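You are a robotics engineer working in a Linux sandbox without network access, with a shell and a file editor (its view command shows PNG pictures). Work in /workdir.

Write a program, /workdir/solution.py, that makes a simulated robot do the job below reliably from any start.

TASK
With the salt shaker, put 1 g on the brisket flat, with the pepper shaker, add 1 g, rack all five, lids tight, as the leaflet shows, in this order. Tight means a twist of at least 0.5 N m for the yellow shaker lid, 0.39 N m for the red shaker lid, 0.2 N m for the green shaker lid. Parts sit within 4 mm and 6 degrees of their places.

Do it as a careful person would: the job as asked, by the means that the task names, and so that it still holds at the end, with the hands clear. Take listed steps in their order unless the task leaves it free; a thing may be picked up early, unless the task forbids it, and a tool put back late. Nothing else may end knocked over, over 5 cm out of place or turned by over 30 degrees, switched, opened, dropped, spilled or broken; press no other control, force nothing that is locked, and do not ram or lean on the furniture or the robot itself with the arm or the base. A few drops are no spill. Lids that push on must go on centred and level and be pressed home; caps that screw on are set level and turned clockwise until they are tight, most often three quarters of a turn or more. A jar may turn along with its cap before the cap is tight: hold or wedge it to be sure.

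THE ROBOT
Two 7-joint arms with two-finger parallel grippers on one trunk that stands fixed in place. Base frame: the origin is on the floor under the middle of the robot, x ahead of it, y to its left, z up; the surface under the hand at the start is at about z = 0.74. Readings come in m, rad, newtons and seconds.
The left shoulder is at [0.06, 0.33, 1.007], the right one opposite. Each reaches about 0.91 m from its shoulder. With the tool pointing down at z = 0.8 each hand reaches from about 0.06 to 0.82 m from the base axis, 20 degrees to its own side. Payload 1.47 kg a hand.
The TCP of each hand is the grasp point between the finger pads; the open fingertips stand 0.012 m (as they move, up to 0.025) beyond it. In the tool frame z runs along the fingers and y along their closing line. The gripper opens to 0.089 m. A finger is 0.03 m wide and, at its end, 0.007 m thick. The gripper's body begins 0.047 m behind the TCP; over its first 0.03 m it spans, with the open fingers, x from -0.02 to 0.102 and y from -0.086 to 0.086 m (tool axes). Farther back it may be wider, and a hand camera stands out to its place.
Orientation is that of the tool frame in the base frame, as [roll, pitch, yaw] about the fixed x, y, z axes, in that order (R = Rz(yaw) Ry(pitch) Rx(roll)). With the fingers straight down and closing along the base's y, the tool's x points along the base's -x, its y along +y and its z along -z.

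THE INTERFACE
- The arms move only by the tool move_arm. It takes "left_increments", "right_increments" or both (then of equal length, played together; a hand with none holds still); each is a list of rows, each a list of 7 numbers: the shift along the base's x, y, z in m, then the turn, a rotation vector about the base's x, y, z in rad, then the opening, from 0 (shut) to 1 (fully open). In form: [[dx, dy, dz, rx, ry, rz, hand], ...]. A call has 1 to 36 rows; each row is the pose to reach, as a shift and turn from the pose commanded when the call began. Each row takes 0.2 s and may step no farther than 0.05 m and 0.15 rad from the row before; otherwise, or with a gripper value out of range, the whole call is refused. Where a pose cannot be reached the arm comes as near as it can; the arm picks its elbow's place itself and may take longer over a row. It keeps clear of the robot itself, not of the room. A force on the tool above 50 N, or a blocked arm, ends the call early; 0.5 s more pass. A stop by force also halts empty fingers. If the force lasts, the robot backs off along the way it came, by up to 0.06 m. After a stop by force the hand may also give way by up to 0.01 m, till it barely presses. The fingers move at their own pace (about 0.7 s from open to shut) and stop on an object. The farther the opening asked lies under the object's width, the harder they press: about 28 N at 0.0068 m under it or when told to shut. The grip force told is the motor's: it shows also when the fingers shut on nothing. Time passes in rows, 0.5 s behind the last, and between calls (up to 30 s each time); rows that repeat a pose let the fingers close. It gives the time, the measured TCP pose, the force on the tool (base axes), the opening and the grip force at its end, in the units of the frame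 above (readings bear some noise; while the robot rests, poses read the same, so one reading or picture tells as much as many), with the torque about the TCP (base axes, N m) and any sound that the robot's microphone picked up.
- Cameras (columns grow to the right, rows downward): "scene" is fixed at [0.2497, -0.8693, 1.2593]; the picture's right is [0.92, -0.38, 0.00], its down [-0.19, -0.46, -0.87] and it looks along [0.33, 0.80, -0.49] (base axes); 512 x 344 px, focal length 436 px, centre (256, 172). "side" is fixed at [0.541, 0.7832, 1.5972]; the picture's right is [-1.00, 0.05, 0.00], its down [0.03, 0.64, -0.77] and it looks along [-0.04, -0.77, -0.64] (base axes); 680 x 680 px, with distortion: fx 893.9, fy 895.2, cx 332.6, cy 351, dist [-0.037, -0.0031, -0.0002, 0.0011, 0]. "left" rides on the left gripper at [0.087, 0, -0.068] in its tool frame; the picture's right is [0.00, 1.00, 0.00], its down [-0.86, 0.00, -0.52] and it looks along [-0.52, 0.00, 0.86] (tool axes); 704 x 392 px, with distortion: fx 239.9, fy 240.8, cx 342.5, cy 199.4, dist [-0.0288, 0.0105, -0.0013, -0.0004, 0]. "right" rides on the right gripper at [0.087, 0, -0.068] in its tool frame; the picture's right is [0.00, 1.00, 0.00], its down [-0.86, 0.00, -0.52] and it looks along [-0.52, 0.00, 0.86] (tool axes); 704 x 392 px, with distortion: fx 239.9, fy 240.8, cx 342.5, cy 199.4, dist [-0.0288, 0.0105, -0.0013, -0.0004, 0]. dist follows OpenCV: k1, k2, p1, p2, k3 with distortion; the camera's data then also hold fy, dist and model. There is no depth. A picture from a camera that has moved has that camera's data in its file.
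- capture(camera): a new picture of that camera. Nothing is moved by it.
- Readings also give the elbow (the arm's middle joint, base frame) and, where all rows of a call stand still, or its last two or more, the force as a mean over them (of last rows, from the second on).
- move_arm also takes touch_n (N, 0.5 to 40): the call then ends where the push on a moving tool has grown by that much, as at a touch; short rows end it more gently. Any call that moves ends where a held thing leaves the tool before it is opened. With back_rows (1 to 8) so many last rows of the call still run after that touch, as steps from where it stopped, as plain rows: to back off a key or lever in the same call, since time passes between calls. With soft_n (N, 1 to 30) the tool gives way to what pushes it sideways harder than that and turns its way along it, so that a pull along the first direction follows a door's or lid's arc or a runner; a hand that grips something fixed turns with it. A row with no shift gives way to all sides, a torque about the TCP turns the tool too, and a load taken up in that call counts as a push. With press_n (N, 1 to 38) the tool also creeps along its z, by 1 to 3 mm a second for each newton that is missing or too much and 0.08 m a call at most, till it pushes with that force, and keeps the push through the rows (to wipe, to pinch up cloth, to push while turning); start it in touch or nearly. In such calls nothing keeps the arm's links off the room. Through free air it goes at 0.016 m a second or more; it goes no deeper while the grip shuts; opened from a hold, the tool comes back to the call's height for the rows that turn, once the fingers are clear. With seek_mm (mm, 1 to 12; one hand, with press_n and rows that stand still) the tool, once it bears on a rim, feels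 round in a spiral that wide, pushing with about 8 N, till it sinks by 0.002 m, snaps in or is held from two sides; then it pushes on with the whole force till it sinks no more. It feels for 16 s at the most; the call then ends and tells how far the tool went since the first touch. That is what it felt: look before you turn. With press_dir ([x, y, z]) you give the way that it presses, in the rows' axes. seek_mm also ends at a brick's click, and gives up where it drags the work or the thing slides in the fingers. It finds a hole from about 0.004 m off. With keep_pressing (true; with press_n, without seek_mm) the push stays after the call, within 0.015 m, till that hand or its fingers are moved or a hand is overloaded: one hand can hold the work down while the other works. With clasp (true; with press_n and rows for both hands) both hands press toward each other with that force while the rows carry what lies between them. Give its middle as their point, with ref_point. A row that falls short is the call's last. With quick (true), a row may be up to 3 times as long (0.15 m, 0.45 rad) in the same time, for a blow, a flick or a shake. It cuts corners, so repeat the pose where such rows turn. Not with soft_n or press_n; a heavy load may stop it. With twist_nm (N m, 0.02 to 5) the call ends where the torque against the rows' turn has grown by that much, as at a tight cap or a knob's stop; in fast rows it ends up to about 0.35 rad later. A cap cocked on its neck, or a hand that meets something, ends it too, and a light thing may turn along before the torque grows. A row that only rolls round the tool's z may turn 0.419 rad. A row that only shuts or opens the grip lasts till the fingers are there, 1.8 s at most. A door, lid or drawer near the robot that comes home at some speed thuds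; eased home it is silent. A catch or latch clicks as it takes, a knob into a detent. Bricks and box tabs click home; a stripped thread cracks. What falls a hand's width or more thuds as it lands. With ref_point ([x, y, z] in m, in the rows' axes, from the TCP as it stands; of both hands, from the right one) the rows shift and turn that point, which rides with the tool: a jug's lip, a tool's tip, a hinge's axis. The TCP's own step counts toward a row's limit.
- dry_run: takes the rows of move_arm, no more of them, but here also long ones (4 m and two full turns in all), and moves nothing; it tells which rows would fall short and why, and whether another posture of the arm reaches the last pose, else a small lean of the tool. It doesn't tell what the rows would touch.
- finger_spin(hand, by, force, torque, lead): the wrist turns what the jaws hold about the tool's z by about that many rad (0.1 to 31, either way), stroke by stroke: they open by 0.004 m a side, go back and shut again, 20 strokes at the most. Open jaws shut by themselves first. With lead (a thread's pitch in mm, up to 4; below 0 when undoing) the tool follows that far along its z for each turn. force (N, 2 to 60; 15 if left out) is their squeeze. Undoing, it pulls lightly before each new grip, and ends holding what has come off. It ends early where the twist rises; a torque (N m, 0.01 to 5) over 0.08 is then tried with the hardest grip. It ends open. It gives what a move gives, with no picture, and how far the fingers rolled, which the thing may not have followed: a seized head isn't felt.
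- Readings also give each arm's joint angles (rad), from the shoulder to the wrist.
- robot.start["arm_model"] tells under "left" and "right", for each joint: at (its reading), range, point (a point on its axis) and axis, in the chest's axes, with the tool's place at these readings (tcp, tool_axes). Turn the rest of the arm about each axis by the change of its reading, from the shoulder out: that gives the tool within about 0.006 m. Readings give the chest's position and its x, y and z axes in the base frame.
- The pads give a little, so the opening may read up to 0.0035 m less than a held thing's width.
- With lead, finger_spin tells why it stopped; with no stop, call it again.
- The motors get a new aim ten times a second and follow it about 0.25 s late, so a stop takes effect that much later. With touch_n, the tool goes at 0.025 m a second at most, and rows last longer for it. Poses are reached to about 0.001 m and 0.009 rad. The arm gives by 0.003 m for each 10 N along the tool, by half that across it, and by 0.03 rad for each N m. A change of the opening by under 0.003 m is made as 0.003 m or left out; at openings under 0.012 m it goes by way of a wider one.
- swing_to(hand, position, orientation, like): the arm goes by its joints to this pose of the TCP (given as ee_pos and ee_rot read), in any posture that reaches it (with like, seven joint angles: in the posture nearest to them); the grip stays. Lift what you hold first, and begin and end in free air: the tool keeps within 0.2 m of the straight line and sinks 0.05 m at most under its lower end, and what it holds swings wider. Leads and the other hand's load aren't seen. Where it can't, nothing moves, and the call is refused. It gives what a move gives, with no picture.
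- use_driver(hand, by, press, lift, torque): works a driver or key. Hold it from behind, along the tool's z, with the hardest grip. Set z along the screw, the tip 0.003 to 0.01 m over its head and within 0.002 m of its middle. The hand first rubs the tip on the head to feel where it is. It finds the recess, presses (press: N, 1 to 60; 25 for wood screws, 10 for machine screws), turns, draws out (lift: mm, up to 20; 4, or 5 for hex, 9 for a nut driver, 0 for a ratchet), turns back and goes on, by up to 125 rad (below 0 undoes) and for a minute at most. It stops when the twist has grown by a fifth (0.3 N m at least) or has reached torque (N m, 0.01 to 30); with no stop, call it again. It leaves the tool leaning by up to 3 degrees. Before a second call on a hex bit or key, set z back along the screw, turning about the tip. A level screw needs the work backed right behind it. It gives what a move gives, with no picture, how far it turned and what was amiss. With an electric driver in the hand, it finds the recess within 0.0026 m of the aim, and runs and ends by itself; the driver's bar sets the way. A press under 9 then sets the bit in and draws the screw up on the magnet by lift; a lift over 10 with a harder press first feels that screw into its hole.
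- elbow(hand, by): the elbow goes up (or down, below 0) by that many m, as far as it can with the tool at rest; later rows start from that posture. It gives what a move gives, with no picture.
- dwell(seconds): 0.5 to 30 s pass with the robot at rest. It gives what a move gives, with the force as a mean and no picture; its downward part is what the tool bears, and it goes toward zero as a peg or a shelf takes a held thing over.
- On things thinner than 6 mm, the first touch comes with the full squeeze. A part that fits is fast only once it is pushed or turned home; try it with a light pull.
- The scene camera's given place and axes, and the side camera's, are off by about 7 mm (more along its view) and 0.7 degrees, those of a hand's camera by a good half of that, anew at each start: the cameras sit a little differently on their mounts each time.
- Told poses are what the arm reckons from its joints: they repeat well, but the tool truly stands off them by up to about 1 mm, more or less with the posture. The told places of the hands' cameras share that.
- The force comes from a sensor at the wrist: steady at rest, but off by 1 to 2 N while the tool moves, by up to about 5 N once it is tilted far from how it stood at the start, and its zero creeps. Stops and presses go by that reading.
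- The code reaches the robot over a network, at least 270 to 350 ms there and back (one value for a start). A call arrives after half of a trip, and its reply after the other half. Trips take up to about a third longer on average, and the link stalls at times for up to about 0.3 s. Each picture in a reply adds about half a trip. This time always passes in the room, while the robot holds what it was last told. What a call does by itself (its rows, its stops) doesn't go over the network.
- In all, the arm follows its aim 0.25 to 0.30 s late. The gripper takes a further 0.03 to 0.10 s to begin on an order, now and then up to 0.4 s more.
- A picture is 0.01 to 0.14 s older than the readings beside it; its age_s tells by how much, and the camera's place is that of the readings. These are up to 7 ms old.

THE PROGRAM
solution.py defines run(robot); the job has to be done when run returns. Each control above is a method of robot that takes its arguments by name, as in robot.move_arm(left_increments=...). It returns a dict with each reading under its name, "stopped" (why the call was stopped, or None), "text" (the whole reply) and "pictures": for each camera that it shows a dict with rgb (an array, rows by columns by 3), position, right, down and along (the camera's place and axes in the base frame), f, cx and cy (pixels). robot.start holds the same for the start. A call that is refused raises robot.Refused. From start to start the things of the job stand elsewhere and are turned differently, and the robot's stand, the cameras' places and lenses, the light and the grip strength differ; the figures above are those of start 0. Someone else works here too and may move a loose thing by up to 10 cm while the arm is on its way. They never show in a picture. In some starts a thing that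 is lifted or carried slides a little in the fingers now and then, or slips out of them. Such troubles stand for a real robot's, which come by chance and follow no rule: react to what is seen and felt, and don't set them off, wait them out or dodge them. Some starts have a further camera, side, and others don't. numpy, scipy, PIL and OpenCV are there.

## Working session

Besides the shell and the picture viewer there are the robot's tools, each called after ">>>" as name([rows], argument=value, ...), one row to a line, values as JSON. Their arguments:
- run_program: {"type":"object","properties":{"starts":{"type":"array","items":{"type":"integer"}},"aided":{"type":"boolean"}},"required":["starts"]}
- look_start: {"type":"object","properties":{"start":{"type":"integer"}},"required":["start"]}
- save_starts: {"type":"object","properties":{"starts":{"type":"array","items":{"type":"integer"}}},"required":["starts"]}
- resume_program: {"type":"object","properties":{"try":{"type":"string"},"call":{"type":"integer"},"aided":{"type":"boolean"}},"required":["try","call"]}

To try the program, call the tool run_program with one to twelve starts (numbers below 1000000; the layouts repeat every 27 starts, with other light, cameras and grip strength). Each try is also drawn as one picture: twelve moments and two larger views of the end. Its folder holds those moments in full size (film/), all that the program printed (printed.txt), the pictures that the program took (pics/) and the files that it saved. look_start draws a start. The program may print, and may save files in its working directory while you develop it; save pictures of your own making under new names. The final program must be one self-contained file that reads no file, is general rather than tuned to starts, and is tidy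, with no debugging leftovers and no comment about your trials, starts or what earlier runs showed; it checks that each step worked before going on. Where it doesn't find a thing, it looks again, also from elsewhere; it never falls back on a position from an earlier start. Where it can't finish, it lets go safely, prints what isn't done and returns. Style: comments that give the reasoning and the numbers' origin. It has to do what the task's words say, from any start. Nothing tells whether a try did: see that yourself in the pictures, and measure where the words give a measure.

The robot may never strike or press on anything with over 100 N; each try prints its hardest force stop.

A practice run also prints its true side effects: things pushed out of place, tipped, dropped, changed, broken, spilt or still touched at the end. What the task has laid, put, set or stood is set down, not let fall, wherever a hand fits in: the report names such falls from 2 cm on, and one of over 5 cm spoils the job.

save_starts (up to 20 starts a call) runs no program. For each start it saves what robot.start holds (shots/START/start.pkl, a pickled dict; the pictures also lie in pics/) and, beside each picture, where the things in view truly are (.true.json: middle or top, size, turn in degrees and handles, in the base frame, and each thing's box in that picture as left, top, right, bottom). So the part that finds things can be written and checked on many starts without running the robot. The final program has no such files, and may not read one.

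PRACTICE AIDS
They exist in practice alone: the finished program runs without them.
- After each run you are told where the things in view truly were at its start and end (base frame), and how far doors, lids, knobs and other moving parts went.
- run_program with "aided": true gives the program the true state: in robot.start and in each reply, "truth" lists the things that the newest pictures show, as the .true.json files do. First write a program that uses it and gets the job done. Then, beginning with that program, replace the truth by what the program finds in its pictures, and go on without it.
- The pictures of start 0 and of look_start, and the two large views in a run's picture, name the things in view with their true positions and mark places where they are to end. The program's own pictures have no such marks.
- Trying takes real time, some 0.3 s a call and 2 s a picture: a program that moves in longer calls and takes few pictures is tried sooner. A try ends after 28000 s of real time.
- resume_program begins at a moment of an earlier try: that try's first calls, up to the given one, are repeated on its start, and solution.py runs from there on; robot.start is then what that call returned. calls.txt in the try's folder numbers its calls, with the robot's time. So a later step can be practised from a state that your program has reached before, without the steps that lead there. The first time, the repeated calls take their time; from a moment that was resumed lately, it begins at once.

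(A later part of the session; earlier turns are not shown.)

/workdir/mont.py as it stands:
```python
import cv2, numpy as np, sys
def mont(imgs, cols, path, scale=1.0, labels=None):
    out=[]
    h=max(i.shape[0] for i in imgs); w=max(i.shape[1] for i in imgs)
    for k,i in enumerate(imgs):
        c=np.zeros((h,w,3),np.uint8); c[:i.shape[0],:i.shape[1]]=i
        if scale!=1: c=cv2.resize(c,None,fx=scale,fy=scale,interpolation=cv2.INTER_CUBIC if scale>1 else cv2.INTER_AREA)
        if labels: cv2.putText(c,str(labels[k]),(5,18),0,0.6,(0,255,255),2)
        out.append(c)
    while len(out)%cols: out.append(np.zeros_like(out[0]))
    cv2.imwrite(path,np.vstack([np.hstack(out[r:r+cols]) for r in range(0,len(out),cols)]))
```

View /workdir/v/a.png

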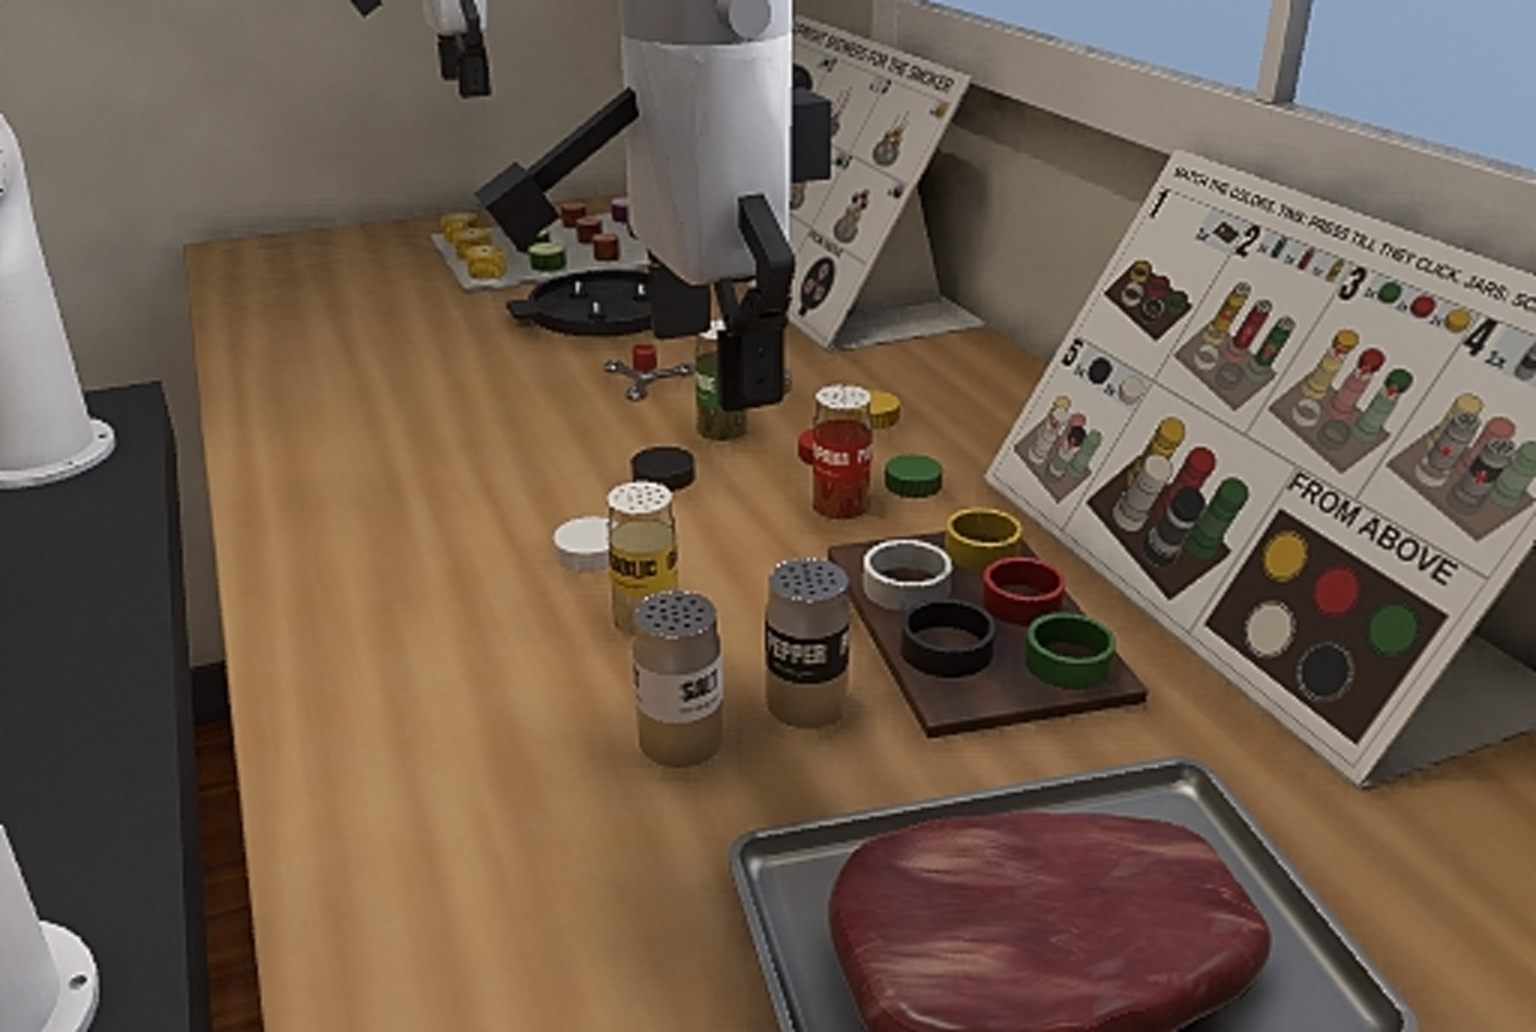

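View /workdir/v/b.png

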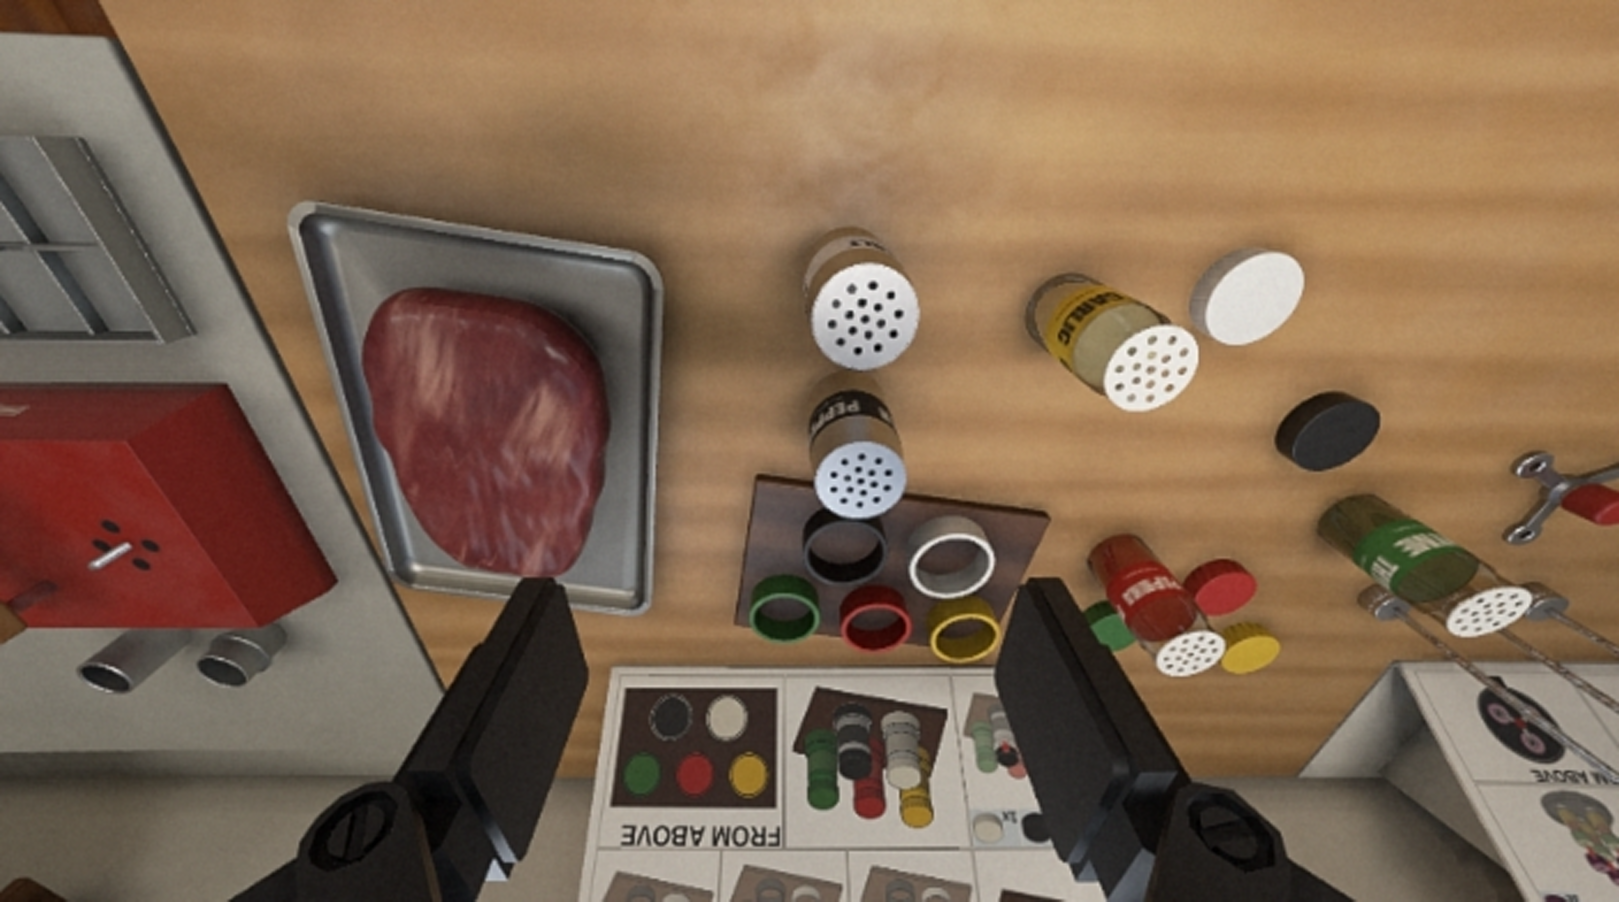

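View /workdir/v/c.png

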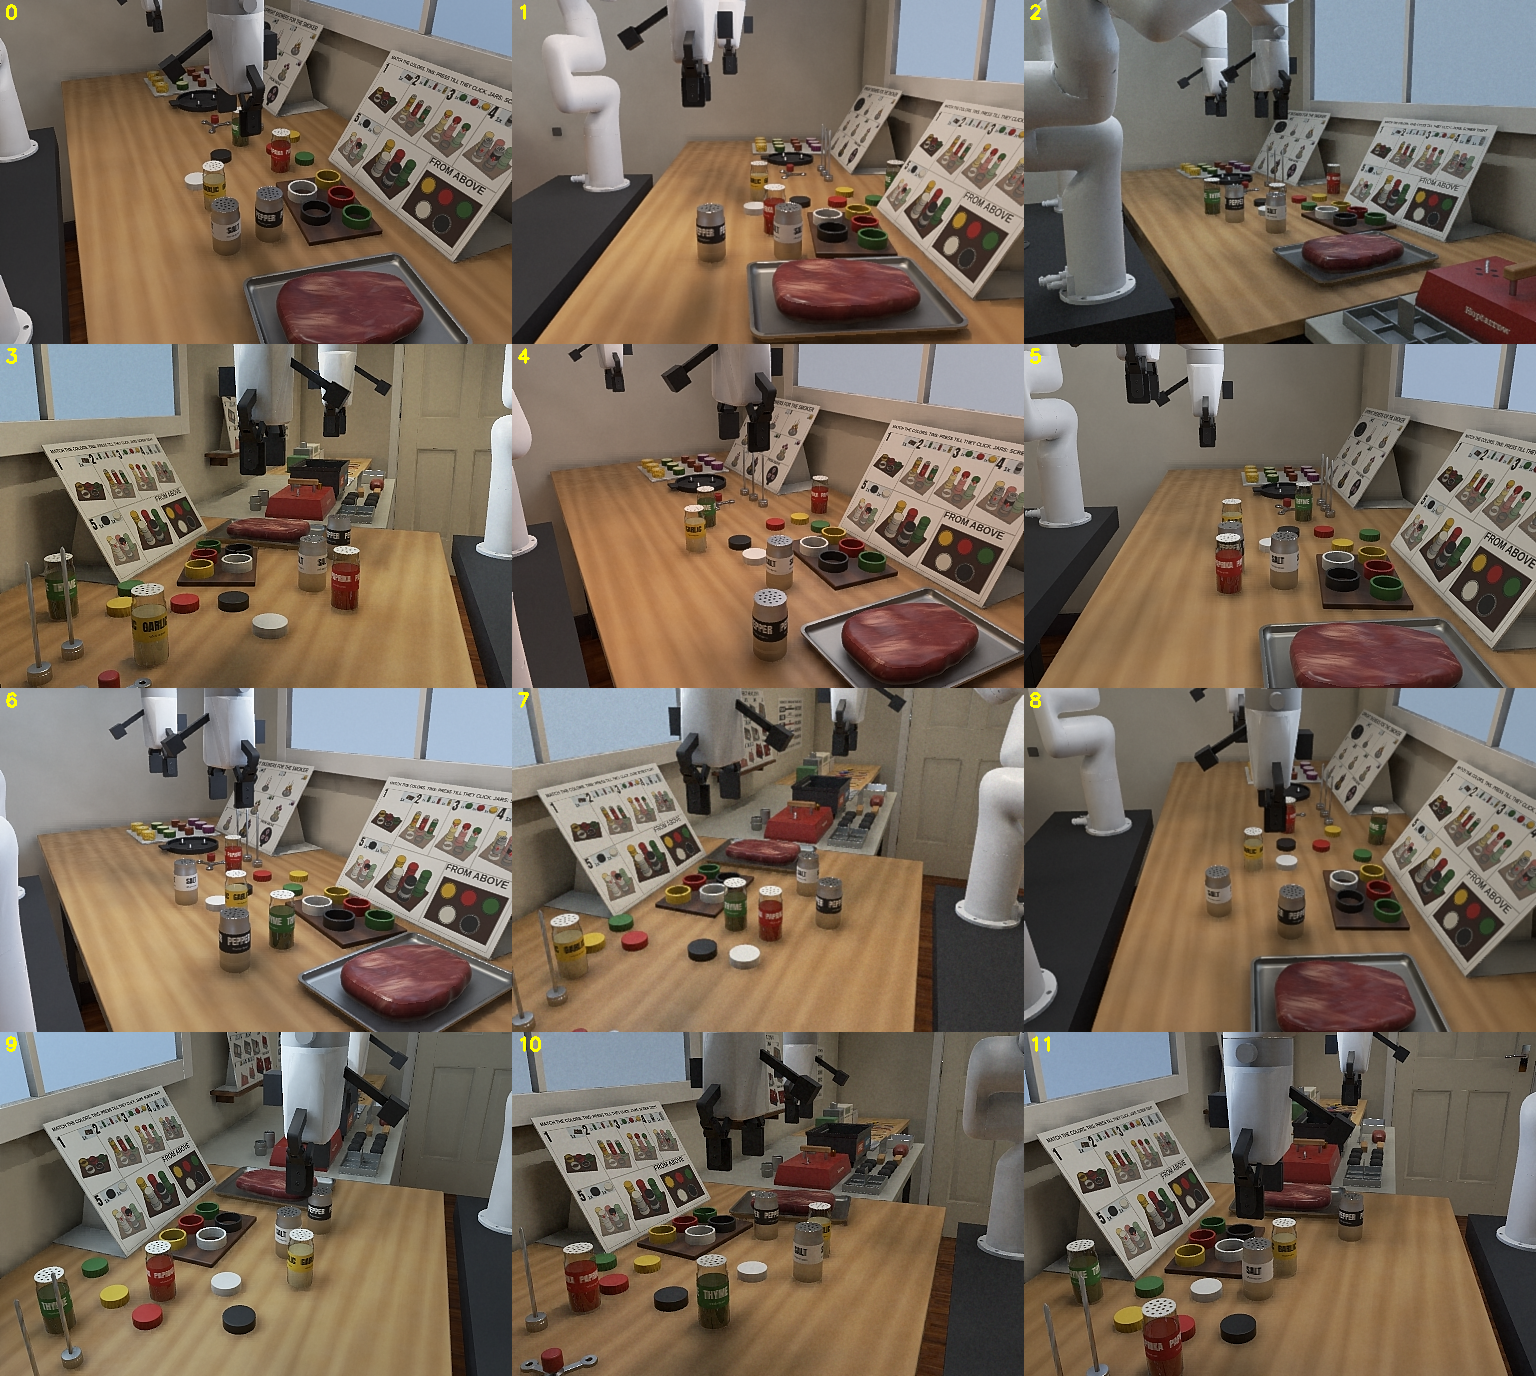

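```bash
cd /workdir; cat > lay.py <<'E'
import json,pickle,numpy as np,cv2
from mont import *
def truth(s):
    T={}
    for c in ['scene','right','left','side']:
        try: d=json.load(open(f'shots/{s}/pics/000_{c}.true.json'))
        except: continue
        for t in d['things']: T.setdefault(t['name'],t)
    return T
if __name__=='__main__':
  ims=[]
  col={'salt shaker':(200,200,200),'pepper shaker':(60,60,60),'garlic shaker':(0,200,230),'paprika shaker':(0,0,220),'thyme shaker':(0,150,0),'white shaker lid':(200,200,200),'black shaker lid':(60,60,60),'yellow shaker lid':(0,200,230),'red shaker lid':(0,0,220),'green shaker lid':(0,150,0)}
  for s in range(27):
    T=truth(s); d=pickle.load(open(f'shots/{s}/start.pkl','rb'))
    im=np.full((240,380,3),255,np.uint8)
    P=lambda x,y:(int((0.3-y)*380),int((0.9-x)*380))
    for n,t in T.items():
        c=t['centre']
        if n in col: cv2.circle(im,P(*c[:2]),int(t['size'][0]*190),col[n],-1 if 'lid' not in n else 2)
        elif n=='spice caddy':
            a=np.radians(t['yaw']); u=np.array([np.cos(a),np.sin(a)]); v=np.array([-u[1],u[0]])
            cv2.polylines(im,[np.array([P(*(np.array(c[:2])+i*u*.112+j*v*.075)) for i,j in [(1,1),(1,-1),(-1,-1),(-1,1)]])],True,(0,60,120),1)
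        elif n=='brisket flat': cv2.polylines(im,[np.array([P(*q[:2]) for q in t['corners']])],True,(0,0,160),1)
    cv2.rectangle(im,(0,0),(379,239),(0,0,0),1); cv2.putText(im,str(s),(5,230),0,.6,(0,0,0),2)
    ims.append(im)
    print(s,list(d['pictures']),'L',d['left_ee_pos'],'R',d['right_ee_pos'],'chest',d['chest position'],'caddy',T['spice caddy']['centre'],T['spice caddy']['yaw'],T['spice caddy']['size'],'z',T['salt shaker']['foot_top_z'],T['salt shaker']['size'],T['garlic shaker']['size'],'br',T['brisket flat']['centre'], 'f', round(d['pictures']['right']['f']))
  mont(ims,4,'v/lay.png')
  print(set(n for s in range(27) for n in truth(s)))
  for n in col:
    a=np.array([truth(s)[n]['centre'] for s in range(27)]); print(n,a.min(0),a.max(0))
E
python3 lay.py
```

```text
0 ['scene', 'right', 'left', 'side'] L [0.5141, 0.5752, 0.9856] R [0.4657, -0.294, 1.0124] chest [-0.0, -0.0002, 1.007] caddy [0.682, -0.221, 0.757] -99.0 [0.224, 0.15, 0.034] z [0.74, 0.835] [0.052, 0.052, 0.095] [0.046, 0.046, 0.1] br [0.555, -0.491, 0.761] f 240
1 ['scene', 'right', 'left', 'side'] L [0.4321, 0.1658, 1.0738] R [0.3973, -0.2376, 1.0392] chest [0.0001, -0.0, 1.0069] caddy [0.675, -0.067, 0.757] -94.0 [0.224, 0.15, 0.034] z [0.74, 0.835] [0.052, 0.052, 0.095] [0.046, 0.046, 0.1] br [0.605, -0.318, 0.761] f 240
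2 ['scene', 'right', 'left', 'side'] L [0.4413, 0.1402, 1.0288] R [0.4338, -0.2561, 1.0412] chest [0.0001, -0.0, 1.007] caddy [0.699, -0.162, 0.757] -87.0 [0.224, 0.15, 0.034] z [0.74, 0.835] [0.052, 0.052, 0.095] [0.046, 0.046, 0.1] br [0.543, -0.41, 0.761] f 240
3 ['scene', 'right', 'left', 'side'] L [0.4711, 0.2518, 1.0035] R [0.4381, -0.1499, 1.0266] chest [-0.0, -0.0001, 1.0069] caddy [0.655, -0.045, 0.757] -74.0 [0.224, 0.15, 0.034] z [0.74, 0.835] [0.052, 0.052, 0.095] [0.046, 0.046, 0.1] br [0.62, -0.307, 0.761] f 240
4 ['scene', 'right', 'left', 'side'] L [0.3838, 0.566, 1.0718] R [0.4174, -0.1998, 1.0556] chest [0.0, 0.0001, 1.0071] caddy [0.693, -0.08, 0.757] -95.0 [0.224, 0.15, 0.034] z [0.74, 0.835] [0.052, 0.052, 0.095] [0.046, 0.046, 0.1] br [0.606, -0.377, 0.761] f 240
5 ['scene', 'right', 'left', 'side'] L [0.4481, 0.1152, 0.9823] R [0.3653, -0.1428, 1.0837] chest [-0.0, 0.0001, 1.0071] caddy [0.728, -0.114, 0.757] -98.0 [0.224, 0.15, 0.034] z [0.74, 0.835] [0.052, 0.052, 0.095] [0.046, 0.046, 0.1] br [0.661, -0.391, 0.761] f 240
6 ['scene', 'right', 'left', 'side'] L [0.4289, 0.174, 1.032] R [0.4323, -0.1656, 1.0171] chest [0.0, -0.0001, 1.0072] caddy [0.689, -0.152, 0.757] -94.0 [0.224, 0.15, 0.034] z [0.74, 0.835] [0.052, 0.052, 0.095] [0.046, 0.046, 0.1] br [0.61, -0.404, 0.761] f 240
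7 ['scene', 'right', 'left', 'side'] L [0.4919, 0.0845, 1.0502] R [0.3782, -0.267, 1.0881] chest [0.0001, -0.0001, 1.0072] caddy [0.677, -0.227, 0.757] -91.0 [0.224, 0.15, 0.034] z [0.74, 0.835] [0.052, 0.052, 0.095] [0.046, 0.046, 0.1] br [0.631, -0.501, 0.761] f 240
8 ['scene', 'right', 'left', 'side'] L [0.4432, 0.1339, 1.0532] R [0.4712, -0.2606, 1.0188] chest [0.0001, 0.0001, 1.007] caddy [0.694, -0.107, 0.757] -96.0 [0.224, 0.15, 0.034] z [0.74, 0.835] [0.052, 0.052, 0.095] [0.046, 0.046, 0.1] br [0.565, -0.401, 0.761] f 240
9 ['scene', 'right', 'left', 'side'] L [0.4079, 0.2191, 1.0249] R [0.4273, -0.1774, 1.0286] chest [-0.0, -0.0001, 1.0071] caddy [0.693, -0.052, 0.757] -94.0 [0.224, 0.15, 0.034] z [0.74, 0.835] [0.052, 0.052, 0.095] [0.046, 0.046, 0.1] br [0.615, -0.344, 0.761] f 240
10 ['scene', 'right', 'left', 'side'] L [0.4398, 0.1437, 0.9967] R [0.5188, -0.3321, 0.9915] chest [-0.0, -0.0001, 1.007] caddy [0.687, -0.153, 0.757] -97.0 [0.224, 0.15, 0.034] z [0.74, 0.835] [0.052, 0.052, 0.095] [0.046, 0.046, 0.1] br [0.553, -0.413, 0.761] f 240
11 ['scene', 'right', 'left', 'side'] L [0.5159, 0.1669, 0.9817] R [0.4476, -0.2977, 1.0405] chest [-0.0, -0.0002, 1.0071] caddy [0.693, -0.145, 0.757] -87.0 [0.224, 0.15, 0.034] z [0.74, 0.835] [0.052, 0.052, 0.095] [0.046, 0.046, 0.1] br [0.599, -0.448, 0.761] f 240
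12 ['scene', 'right', 'left', 'side'] L [0.4325, 0.2497, 1.0278] R [0.4233, -0.187, 1.0163] chest [0.0, 0.0, 1.0068] caddy [0.682, -0.057, 0.757] -95.0 [0.224, 0.15, 0.034] z [0.74, 0.835] [0.052, 0.052, 0.095] [0.046, 0.046, 0.1] br [0.627, -0.362, 0.761] f 240
13 ['scene', 'right', 'left', 'side'] L [0.4117, 0.5215, 1.0886] R [0.3944, -0.3598, 1.0469] chest [-0.0, 0.0, 1.0069] caddy [0.661, -0.199, 0.757] -72.0 [0.224, 0.15, 0.034] z [0.74, 0.835] [0.052, 0.052, 0.095] [0.046, 0.046, 0.1] br [0.619, -0.472, 0.761] f 240
14 ['scene', 'right', 'left', 'side'] L [0.4892, 0.2143, 0.9863] R [0.4151, -0.2054, 1.0399] chest [0.0, -0.0001, 1.0071] caddy [0.605, -0.118, 0.757] 121.0 [0.224, 0.15, 0.034] z [0.74, 0.835] [0.052, 0.052, 0.095] [0.046, 0.046, 0.1] br [0.559, -0.391, 0.761] f 240
15 ['scene', 'right', 'left', 'side'] L [0.4427, 0.6768, 1.0292] R [0.4033, -0.2274, 1.0606] chest [-0.0, -0.0001, 1.0072] caddy [0.67, -0.052, 0.757] -90.0 [0.224, 0.15, 0.034] z [0.74, 0.835] [0.052, 0.052, 0.095] [0.046, 0.046, 0.1] br [0.539, -0.317, 0.761] f 240
16 ['scene', 'right', 'left', 'side'] L [0.5031, 0.5947, 0.9991] R [0.3993, -0.2339, 1.0496] chest [0.0, -0.0001, 1.007] caddy [0.69, -0.114, 0.757] -108.0 [0.224, 0.15, 0.034] z [0.74, 0.835] [0.052, 0.052, 0.095] [0.046, 0.046, 0.1] br [0.661, -0.404, 0.761] f 240
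17 ['scene', 'right', 'left', 'side'] L [0.4471, 0.1207, 1.0034] R [0.5397, -0.2575, 1.0042] chest [-0.0, 0.0001, 1.0072] caddy [0.69, -0.164, 0.757] -85.0 [0.224, 0.15, 0.034] z [0.74, 0.835] [0.052, 0.052, 0.095] [0.046, 0.046, 0.1] br [0.624, -0.424, 0.761] f 240
18 ['scene', 'right', 'left', 'side'] L [0.4517, 0.2812, 0.9899] R [0.425, -0.1834, 1.0059] chest [-0.0001, -0.0001, 1.007] caddy [0.677, -0.083, 0.757] -86.0 [0.224, 0.15, 0.034] z [0.74, 0.835] [0.052, 0.052, 0.095] [0.046, 0.046, 0.1] br [0.632, -0.335, 0.761] f 240
19 ['scene', 'right', 'left', 'side'] L [0.4453, 0.1267, 1.0515] R [0.43, -0.1733, 1.011] chest [-0.0, -0.0001, 1.0071] caddy [0.677, -0.163, 0.757] -93.0 [0.224, 0.15, 0.034] z [0.74, 0.835] [0.052, 0.052, 0.095] [0.046, 0.046, 0.1] br [0.625, -0.422, 0.761] f 240
20 ['scene', 'right', 'left', 'side'] L [0.4884, 0.6178, 0.9977] R [0.4125, -0.2839, 1.0536] chest [0.0001, -0.0, 1.0071] caddy [0.685, -0.144, 0.757] -79.0 [0.224, 0.15, 0.034] z [0.74, 0.835] [0.052, 0.052, 0.095] [0.046, 0.046, 0.1] br [0.59, -0.454, 0.761] f 240
21 ['scene', 'right', 'left', 'side'] L [0.4323, 0.1652, 1.0316] R [0.4104, -0.2143, 1.0873] chest [0.0, 0.0001, 1.0072] caddy [0.698, -0.11, 0.757] -96.0 [0.224, 0.15, 0.034] z [0.74, 0.835] [0.052, 0.052, 0.095] [0.046, 0.046, 0.1] br [0.55, -0.393, 0.761] f 240
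22 ['scene', 'right', 'left', 'side'] L [0.4628, 0.2295, 1.0667] R [0.433, -0.2497, 1.0749] chest [0.0001, -0.0, 1.0068] caddy [0.676, -0.067, 0.757] -85.0 [0.224, 0.15, 0.034] z [0.74, 0.835] [0.052, 0.052, 0.095] [0.046, 0.046, 0.1] br [0.556, -0.345, 0.761] f 240
23 ['scene', 'right', 'left', 'side'] L [0.4866, 0.1036, 0.994] R [0.437, -0.2665, 1.0273] chest [0.0001, 0.0001, 1.0069] caddy [0.691, -0.169, 0.757] -95.0 [0.224, 0.15, 0.034] z [0.74, 0.835] [0.052, 0.052, 0.095] [0.046, 0.046, 0.1] br [0.543, -0.412, 0.761] f 240
24 ['scene', 'right', 'left', 'side'] L [0.4099, 0.5247, 1.0609] R [0.3795, -0.2656, 1.0886] chest [0.0, -0.0001, 1.0068] caddy [0.691, -0.225, 0.757] -86.0 [0.224, 0.15, 0.034] z [0.74, 0.835] [0.052, 0.052, 0.095] [0.046, 0.046, 0.1] br [0.557, -0.488, 0.761] f 240
25 ['scene', 'right', 'left', 'side'] L [0.3884, 0.0496, 1.0797] R [0.4668, -0.4017, 1.0858] chest [-0.0001, 0.0, 1.007] caddy [0.697, -0.234, 0.757] -91.0 [0.224, 0.15, 0.034] z [0.74, 0.835] [0.052, 0.052, 0.095] [0.046, 0.046, 0.1] br [0.56, -0.486, 0.761] f 240
26 ['scene', 'right', 'left', 'side'] L [0.4154, 0.2058, 1.0679] R [0.572, -0.2856, 0.9845] chest [-0.0001, -0.0, 1.007] caddy [0.673, -0.067, 0.757] -72.0 [0.224, 0.15, 0.034] z [0.74, 0.835] [0.052, 0.052, 0.095] [0.046, 0.046, 0.1] br [0.594, -0.337, 0.761] f 240
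{'onion slice', 'brisket flat', 'smoker lid', 'skewer crown', 'green shaker lid', 'leaflet', 'spice caddy', 'zucchini slice', 'white shaker lid', 'pepper shaker', 'thyme shaker', 'small sheet pan', 'salt shaker', 'white prep board', 'black shaker lid', 'charcoal basket', 'garlic shaker', 'yellow shaker lid', 'paprika shaker', 'skewer pan', 'steel skewer', 'red shaker lid'}
salt shaker [ 0.363 -0.312  0.787] [0.586 0.097 0.787]
pepper shaker [ 0.356 -0.318  0.787] [0.605 0.08  0.787]
garlic shaker [ 0.376 -0.279  0.79 ] [0.746 0.332 0.79 ]
paprika shaker [ 0.38  -0.229  0.79 ] [0.859 0.293 0.79 ]
thyme shaker [ 0.387 -0.19   0.79 ] [0.876 0.329 0.79 ]
white shaker lid [ 0.439 -0.075  0.748] [0.657 0.207 0.748]
black shaker lid [0.507 0.013 0.748] [0.63  0.262 0.748]
yellow shaker lid [ 0.65  -0.062  0.748] [0.842 0.259 0.748]
red shaker lid [0.637 0.012 0.748] [0.735 0.239 0.748]
green shaker lid [ 0.681 -0.035  0.748] [0.836 0.161 0.748]
```

View /workdir/v/lay.png

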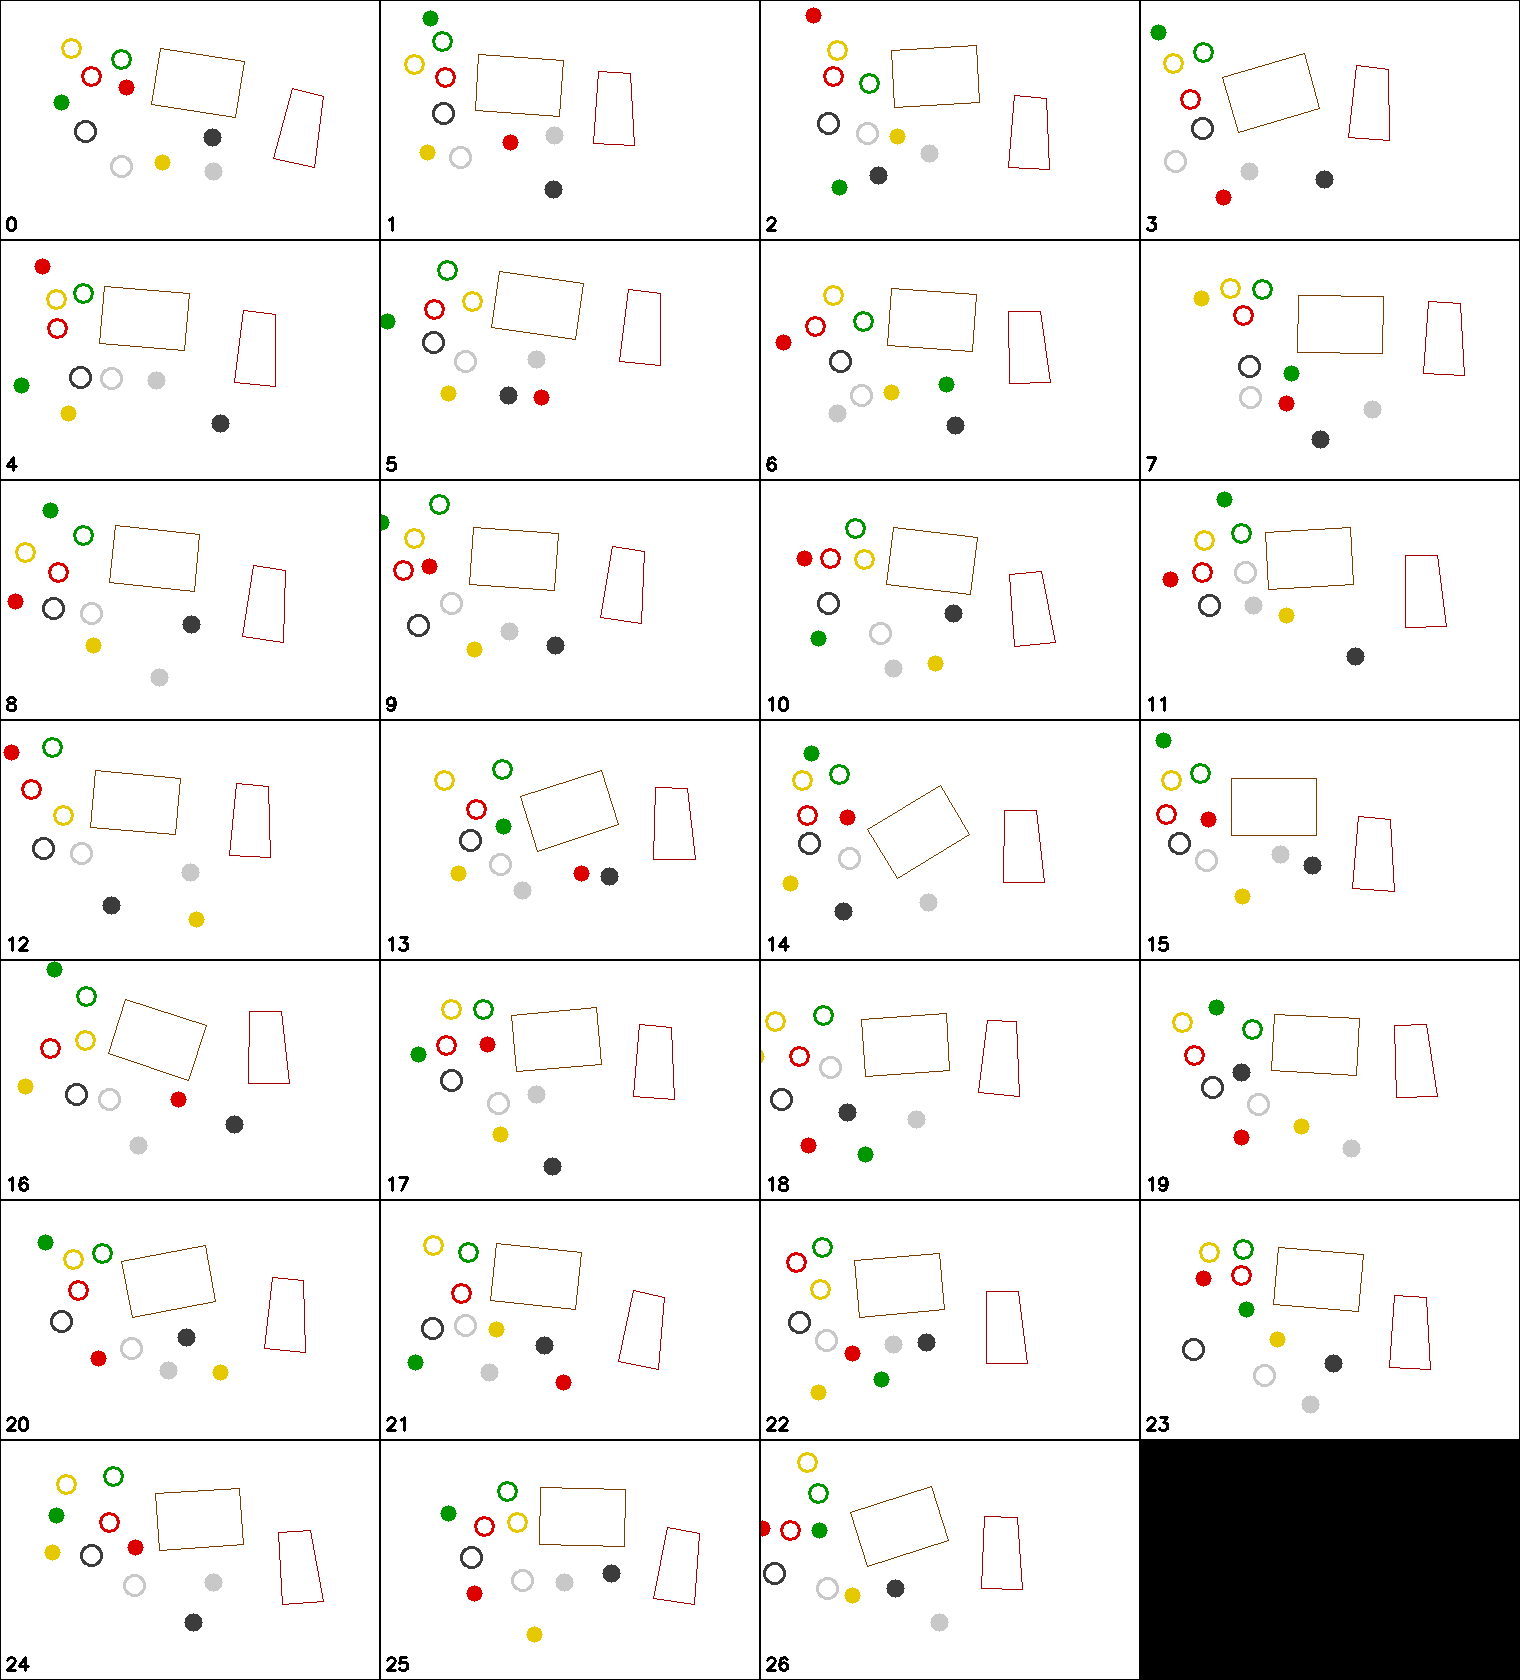

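```bash
cd /workdir; python3 -c "
from lay import *
for s in range(27):
    T=truth(s)
    for n in ['leaflet','steel skewer','skewer crown','small sheet pan','smoker lid','charcoal basket']:
        if n in T: print(s,{k:v for k,v in T[n].items() if k!='box'})
" | head -70
cat > solution.py <<'E'
import numpy as np
from scipy.spatial.transform import Rotation as Ro
def run(robot):
    st=robot.start
    print([m for m in dir(robot) if not m.startswith('_')])
    cur={h:(np.array(st[h+'_ee_pos']),Ro.from_euler('xyz',st[h+'_ee_rot'])) for h in ('left','right')}
    D=Ro.from_euler('xyz',[np.pi,0,np.pi])
    def go(h,p,R,g=1.0,**kw):
        p0,R0=cur[h]; d=np.array(p)-p0; rv=(R*R0.inv()).as_rotvec()
        n=int(max(np.linalg.norm(d)/0.04,np.linalg.norm(rv)/0.14))+1
        rows=[list(d*(i+1)/n)+list(rv*(i+1)/n)+[g] for i in range(n)]
        r=robot.move_arm(**{h+'_increments':rows},**kw)
        cur[h]=(np.array(p,float),R)
        print(r['text'],list(r['pictures']))
        return r
    go('right',[0.76,-0.2,0.98],Ro.from_euler('y',-0.3)*D)
    robot.capture(camera='right')
    go('right',[0.78,-0.1,0.98],Ro.from_euler('y',-0.3)*D)
    robot.capture(camera='right')
    go('right',[0.78,-0.3,0.98],Ro.from_euler('y',-0.3)*D)
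    robot.capture(camera='right')
    go('right',[0.70,-0.22,0.9],Ro.from_euler('y',0.2)*D)
    r=robot.capture(camera='right'); print(r['text'])
    r=robot.capture(camera='side')
    print(robot.dry_run(right_increments=[[0.2,0.3,-0.1,0,0,0,1]])['text'])
    print(robot.dwell(seconds=2)['text'])
E
```

```text
1 {'name': 'small sheet pan', 'centre': [0.613, -0.316, 0.749], 'size': [0.2, 0.28, 0.018], 'yaw': -88.0, 'tilt': 0, 'foot_top_z': [0.74, 0.758]}
2 {'name': 'steel skewer', 'centre': [0.715, 0.256, 0.818], 'size': [0.028, 0.028, 0.156], 'yaw': -90.0, 'tilt': 0, 'foot_top_z': [0.74, 0.896]}
2 {'name': 'skewer crown', 'centre': [0.615, 0.33, 0.757], 'size': [0.094, 0.084, 0.034], 'yaw': -90.0, 'tilt': 0, 'foot_top_z': [0.74, 0.774]}
2 {'name': 'small sheet pan', 'centre': [0.55, -0.409, 0.749], 'size': [0.2, 0.28, 0.018], 'yaw': -89.0, 'tilt': 0, 'foot_top_z': [0.74, 0.758]}
3 {'name': 'steel skewer', 'centre': [0.715, 0.356, 0.818], 'size': [0.028, 0.028, 0.156], 'yaw': -90.0, 'tilt': 0, 'foot_top_z': [0.74, 0.896]}
3 {'name': 'skewer crown', 'centre': [0.615, 0.43, 0.757], 'size': [0.094, 0.084, 0.034], 'yaw': -90.0, 'tilt': 0, 'foot_top_z': [0.74, 0.774]}
3 {'name': 'small sheet pan', 'centre': [0.628, -0.306, 0.749], 'size': [0.2, 0.28, 0.018], 'yaw': -91.0, 'tilt': 0, 'foot_top_z': [0.74, 0.758]}
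4 {'name': 'skewer crown', 'centre': [0.615, 0.38, 0.757], 'size': [0.094, 0.084, 0.034], 'yaw': -90.0, 'tilt': 0, 'foot_top_z': [0.74, 0.774]}
4 {'name': 'small sheet pan', 'centre': [0.613, -0.375, 0.749], 'size': [0.2, 0.28, 0.018], 'yaw': -91.0, 'tilt': 0, 'foot_top_z': [0.74, 0.758]}
5 {'name': 'steel skewer', 'centre': [0.765, 0.306, 0.818], 'size': [0.028, 0.028, 0.156], 'yaw': -90.0, 'tilt': 0, 'foot_top_z': [0.74, 0.896]}
5 {'name': 'skewer crown', 'centre': [0.665, 0.38, 0.757], 'size': [0.094, 0.084, 0.034], 'yaw': -90.0, 'tilt': 0, 'foot_top_z': [0.74, 0.774]}
6 {'name': 'steel skewer', 'centre': [0.715, 0.256, 0.818], 'size': [0.028, 0.028, 0.156], 'yaw': -90.0, 'tilt': 0, 'foot_top_z': [0.74, 0.896]}
6 {'name': 'skewer crown', 'centre': [0.615, 0.33, 0.757], 'size': [0.094, 0.084, 0.034], 'yaw': -90.0, 'tilt': 0, 'foot_top_z': [0.74, 0.774]}
6 {'name': 'small sheet pan', 'centre': [0.617, -0.402, 0.749], 'size': [0.2, 0.28, 0.018], 'yaw': -84.0, 'tilt': 0, 'foot_top_z': [0.74, 0.758]}
7 {'name': 'steel skewer', 'centre': [0.715, 0.206, 0.818], 'size': [0.028, 0.028, 0.156], 'yaw': -90.0, 'tilt': 0, 'foot_top_z': [0.74, 0.896]}
7 {'name': 'skewer crown', 'centre': [0.615, 0.28, 0.757], 'size': [0.094, 0.084, 0.034], 'yaw': -90.0, 'tilt': 0, 'foot_top_z': [0.74, 0.774]}
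8 {'name': 'steel skewer', 'centre': [0.715, 0.306, 0.818], 'size': [0.028, 0.028, 0.156], 'yaw': -90.0, 'tilt': 0, 'foot_top_z': [0.74, 0.896]}
8 {'name': 'skewer crown', 'centre': [0.615, 0.38, 0.757], 'size': [0.094, 0.084, 0.034], 'yaw': -90.0, 'tilt': 0, 'foot_top_z': [0.74, 0.774]}
8 {'name': 'small sheet pan', 'centre': [0.573, -0.4, 0.749], 'size': [0.2, 0.28, 0.018], 'yaw': -93.0, 'tilt': 0, 'foot_top_z': [0.74, 0.758]}
9 {'name': 'steel skewer', 'centre': [0.715, 0.356, 0.818], 'size': [0.028, 0.028, 0.156], 'yaw': -90.0, 'tilt': 0, 'foot_top_z': [0.74, 0.896]}
9 {'name': 'skewer crown', 'centre': [0.615, 0.43, 0.757], 'size': [0.094, 0.084, 0.034], 'yaw': -90.0, 'tilt': 0, 'foot_top_z': [0.74, 0.774]}
9 {'name': 'small sheet pan', 'centre': [0.623, -0.343, 0.749], 'size': [0.2, 0.28, 0.018], 'yaw': -93.0, 'tilt': 0, 'foot_top_z': [0.74, 0.758]}
10 {'name': 'steel skewer', 'centre': [0.715, 0.256, 0.818], 'size': [0.028, 0.028, 0.156], 'yaw': -90.0, 'tilt': 0, 'foot_top_z': [0.74, 0.896]}
10 {'name': 'skewer crown', 'centre': [0.615, 0.33, 0.757], 'size': [0.094, 0.084, 0.034], 'yaw': -90.0, 'tilt': 0, 'foot_top_z': [0.74, 0.774]}
10 {'name': 'small sheet pan', 'centre': [0.56, -0.411, 0.749], 'size': [0.2, 0.28, 0.018], 'yaw': -80.0, 'tilt': 0, 'foot_top_z': [0.74, 0.758]}
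11 {'name': 'steel skewer', 'centre': [0.715, 0.256, 0.818], 'size': [0.028, 0.028, 0.156], 'yaw': -90.0, 'tilt': 0, 'foot_top_z': [0.74, 0.896]}
11 {'name': 'skewer crown', 'centre': [0.615, 0.33, 0.757], 'size': [0.094, 0.084, 0.034], 'yaw': -90.0, 'tilt': 0, 'foot_top_z': [0.74, 0.774]}
12 {'name': 'steel skewer', 'centre': [0.715, 0.356, 0.818], 'size': [0.028, 0.028, 0.156], 'yaw': -90.0, 'tilt': 0, 'foot_top_z': [0.74, 0.896]}
12 {'name': 'skewer crown', 'centre': [0.615, 0.43, 0.757], 'size': [0.094, 0.084, 0.034], 'yaw': -90.0, 'tilt': 0, 'foot_top_z': [0.74, 0.774]}
12 {'name': 'small sheet pan', 'centre': [0.634, -0.36, 0.749], 'size': [0.2, 0.28, 0.018], 'yaw': -89.0, 'tilt': 0, 'foot_top_z': [0.74, 0.758]}
13 {'name': 'small sheet pan', 'centre': [0.627, -0.47, 0.749], 'size': [0.2, 0.28, 0.018], 'yaw': -86.0, 'tilt': 0, 'foot_top_z': [0.74, 0.758]}
14 {'name': 'steel skewer', 'centre': [0.715, 0.306, 0.818], 'size': [0.028, 0.028, 0.156], 'yaw': -90.0, 'tilt': 0, 'foot_top_z': [0.74, 0.896]}
14 {'name': 'skewer crown', 'centre': [0.615, 0.38, 0.757], 'size': [0.094, 0.084, 0.034], 'yaw': -90.0, 'tilt': 0, 'foot_top_z': [0.74, 0.774]}
14 {'name': 'small sheet pan', 'centre': [0.566, -0.389, 0.749], 'size': [0.2, 0.28, 0.018], 'yaw': -85.0, 'tilt': 0, 'foot_top_z': [0.74, 0.758]}
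15 {'name': 'small sheet pan', 'centre': [0.546, -0.315, 0.749], 'size': [0.2, 0.28, 0.018], 'yaw': -89.0, 'tilt': 0, 'foot_top_z': [0.74, 0.758]}
16 {'name': 'skewer crown', 'centre': [0.665, 0.38, 0.757], 'size': [0.094, 0.084, 0.034], 'yaw': -90.0, 'tilt': 0, 'foot_top_z': [0.74, 0.774]}
17 {'name': 'leaflet', 'centre': [0.896, -0.2, 0.873], 'size': [0.42, 0.193, 0.265], 'yaw': -90.0, 'tilt': 0, 'foot_top_z': [0.74, 1.005]}
17 {'name': 'steel skewer', 'centre': [0.715, 0.256, 0.818], 'size': [0.028, 0.028, 0.156], 'yaw': -90.0, 'tilt': 0, 'foot_top_z': [0.74, 0.896]}
17 {'name': 'skewer crown', 'centre': [0.615, 0.33, 0.757], 'size': [0.094, 0.084, 0.034], 'yaw': -90.0, 'tilt': 0, 'foot_top_z': [0.74, 0.774]}
17 {'name': 'small sheet pan', 'centre': [0.631, -0.422, 0.749], 'size': [0.2, 0.28, 0.018], 'yaw': -90.0, 'tilt': 0, 'foot_top_z': [0.74, 0.758]}
18 {'name': 'steel skewer', 'centre': [0.715, 0.356, 0.818], 'size': [0.028, 0.028, 0.156], 'yaw': -90.0, 'tilt': 0, 'foot_top_z': [0.74, 0.896]}
18 {'name': 'skewer crown', 'centre': [0.615, 0.43, 0.757], 'size': [0.094, 0.084, 0.034], 'yaw': -90.0, 'tilt': 0, 'foot_top_z': [0.74, 0.774]}
18 {'name': 'small sheet pan', 'centre': [0.64, -0.334, 0.749], 'size': [0.2, 0.28, 0.018], 'yaw': -92.0, 'tilt': 0, 'foot_top_z': [0.74, 0.758]}
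19 {'name': 'steel skewer', 'centre': [0.715, 0.256, 0.818], 'size': [0.028, 0.028, 0.156], 'yaw': -90.0, 'tilt': 0, 'foot_top_z': [0.74, 0.896]}
19 {'name': 'skewer crown', 'centre': [0.615, 0.33, 0.757], 'size': [0.094, 0.084, 0.034], 'yaw': -90.0, 'tilt': 0, 'foot_top_z': [0.74, 0.774]}
19 {'name': 'small sheet pan', 'centre': [0.633, -0.42, 0.749], 'size': [0.2, 0.28, 0.018], 'yaw': -83.0, 'tilt': 0, 'foot_top_z': [0.74, 0.758]}
21 {'name': 'steel skewer', 'centre': [0.715, 0.306, 0.818], 'size': [0.028, 0.028, 0.156], 'yaw': -90.0, 'tilt': 0, 'foot_top_z': [0.74, 0.896]}
21 {'name': 'skewer crown', 'centre': [0.615, 0.38, 0.757], 'size': [0.094, 0.084, 0.034], 'yaw': -90.0, 'tilt': 0, 'foot_top_z': [0.74, 0.774]}
21 {'name': 'small sheet pan', 'centre': [0.558, -0.393, 0.749], 'size': [0.2, 0.28, 0.018], 'yaw': -96.0, 'tilt': 0, 'foot_top_z': [0.74, 0.758]}
22 {'name': 'steel skewer', 'centre': [0.715, 0.356, 0.818], 'size': [0.028, 0.028, 0.156], 'yaw': -90.0, 'tilt': 0, 'foot_top_z': [0.74, 0.896]}
22 {'name': 'skewer crown', 'centre': [0.615, 0.43, 0.757], 'size': [0.094, 0.084, 0.034], 'yaw': -90.0, 'tilt': 0, 'foot_top_z': [0.74, 0.774]}
22 {'name': 'small sheet pan', 'centre': [0.564, -0.343, 0.749], 'size': [0.2, 0.28, 0.018], 'yaw': -85.0, 'tilt': 0, 'foot_top_z': [0.74, 0.758]}
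23 {'name': 'steel skewer', 'centre': [0.715, 0.256, 0.818], 'size': [0.028, 0.028, 0.156], 'yaw': -90.0, 'tilt': 0, 'foot_top_z': [0.74, 0.896]}
23 {'name': 'skewer crown', 'centre': [0.615, 0.33, 0.757], 'size': [0.094, 0.084, 0.034], 'yaw': -90.0, 'tilt': 0, 'foot_top_z': [0.74, 0.774]}
23 {'name': 'small sheet pan', 'centre': [0.551, -0.411, 0.749], 'size': [0.2, 0.28, 0.018], 'yaw': -89.0, 'tilt': 0, 'foot_top_z': [0.74, 0.758]}
24 {'name': 'skewer crown', 'centre': [0.615, 0.28, 0.757], 'size': [0.094, 0.084, 0.034], 'yaw': -90.0, 'tilt': 0, 'foot_top_z': [0.74, 0.774]}
25 {'name': 'small sheet pan', 'centre': [0.568, -0.486, 0.749], 'size': [0.2, 0.28, 0.018], 'yaw': -95.0, 'tilt': 0, 'foot_top_z': [0.74, 0.758]}
26 {'name': 'leaflet', 'centre': [0.896, -0.1, 0.873], 'size': [0.42, 0.193, 0.265], 'yaw': -90.0, 'tilt': 0, 'foot_top_z': [0.74, 1.005]}
26 {'name': 'small sheet pan', 'centre': [0.601, -0.335, 0.749], 'size': [0.2, 0.28, 0.018], 'yaw': -87.0, 'tilt': 0, 'foot_top_z': [0.74, 0.758]}
26 {'name': 'smoker lid', 'centre': [0.61, -0.662, 0.792], 'size': [0.27, 0.18, 0.104], 'yaw': -90.0, 'tilt': 0, 'foot_top_z': [0.74, 0.844]}
26 {'name': 'charcoal basket', 'centre': [0.432, -0.605, 0.77], 'size': [0.108, 0.155, 0.06], 'yaw': 0.0, 'tilt': 0, 'foot_top_z': [0.74, 0.8]}
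```

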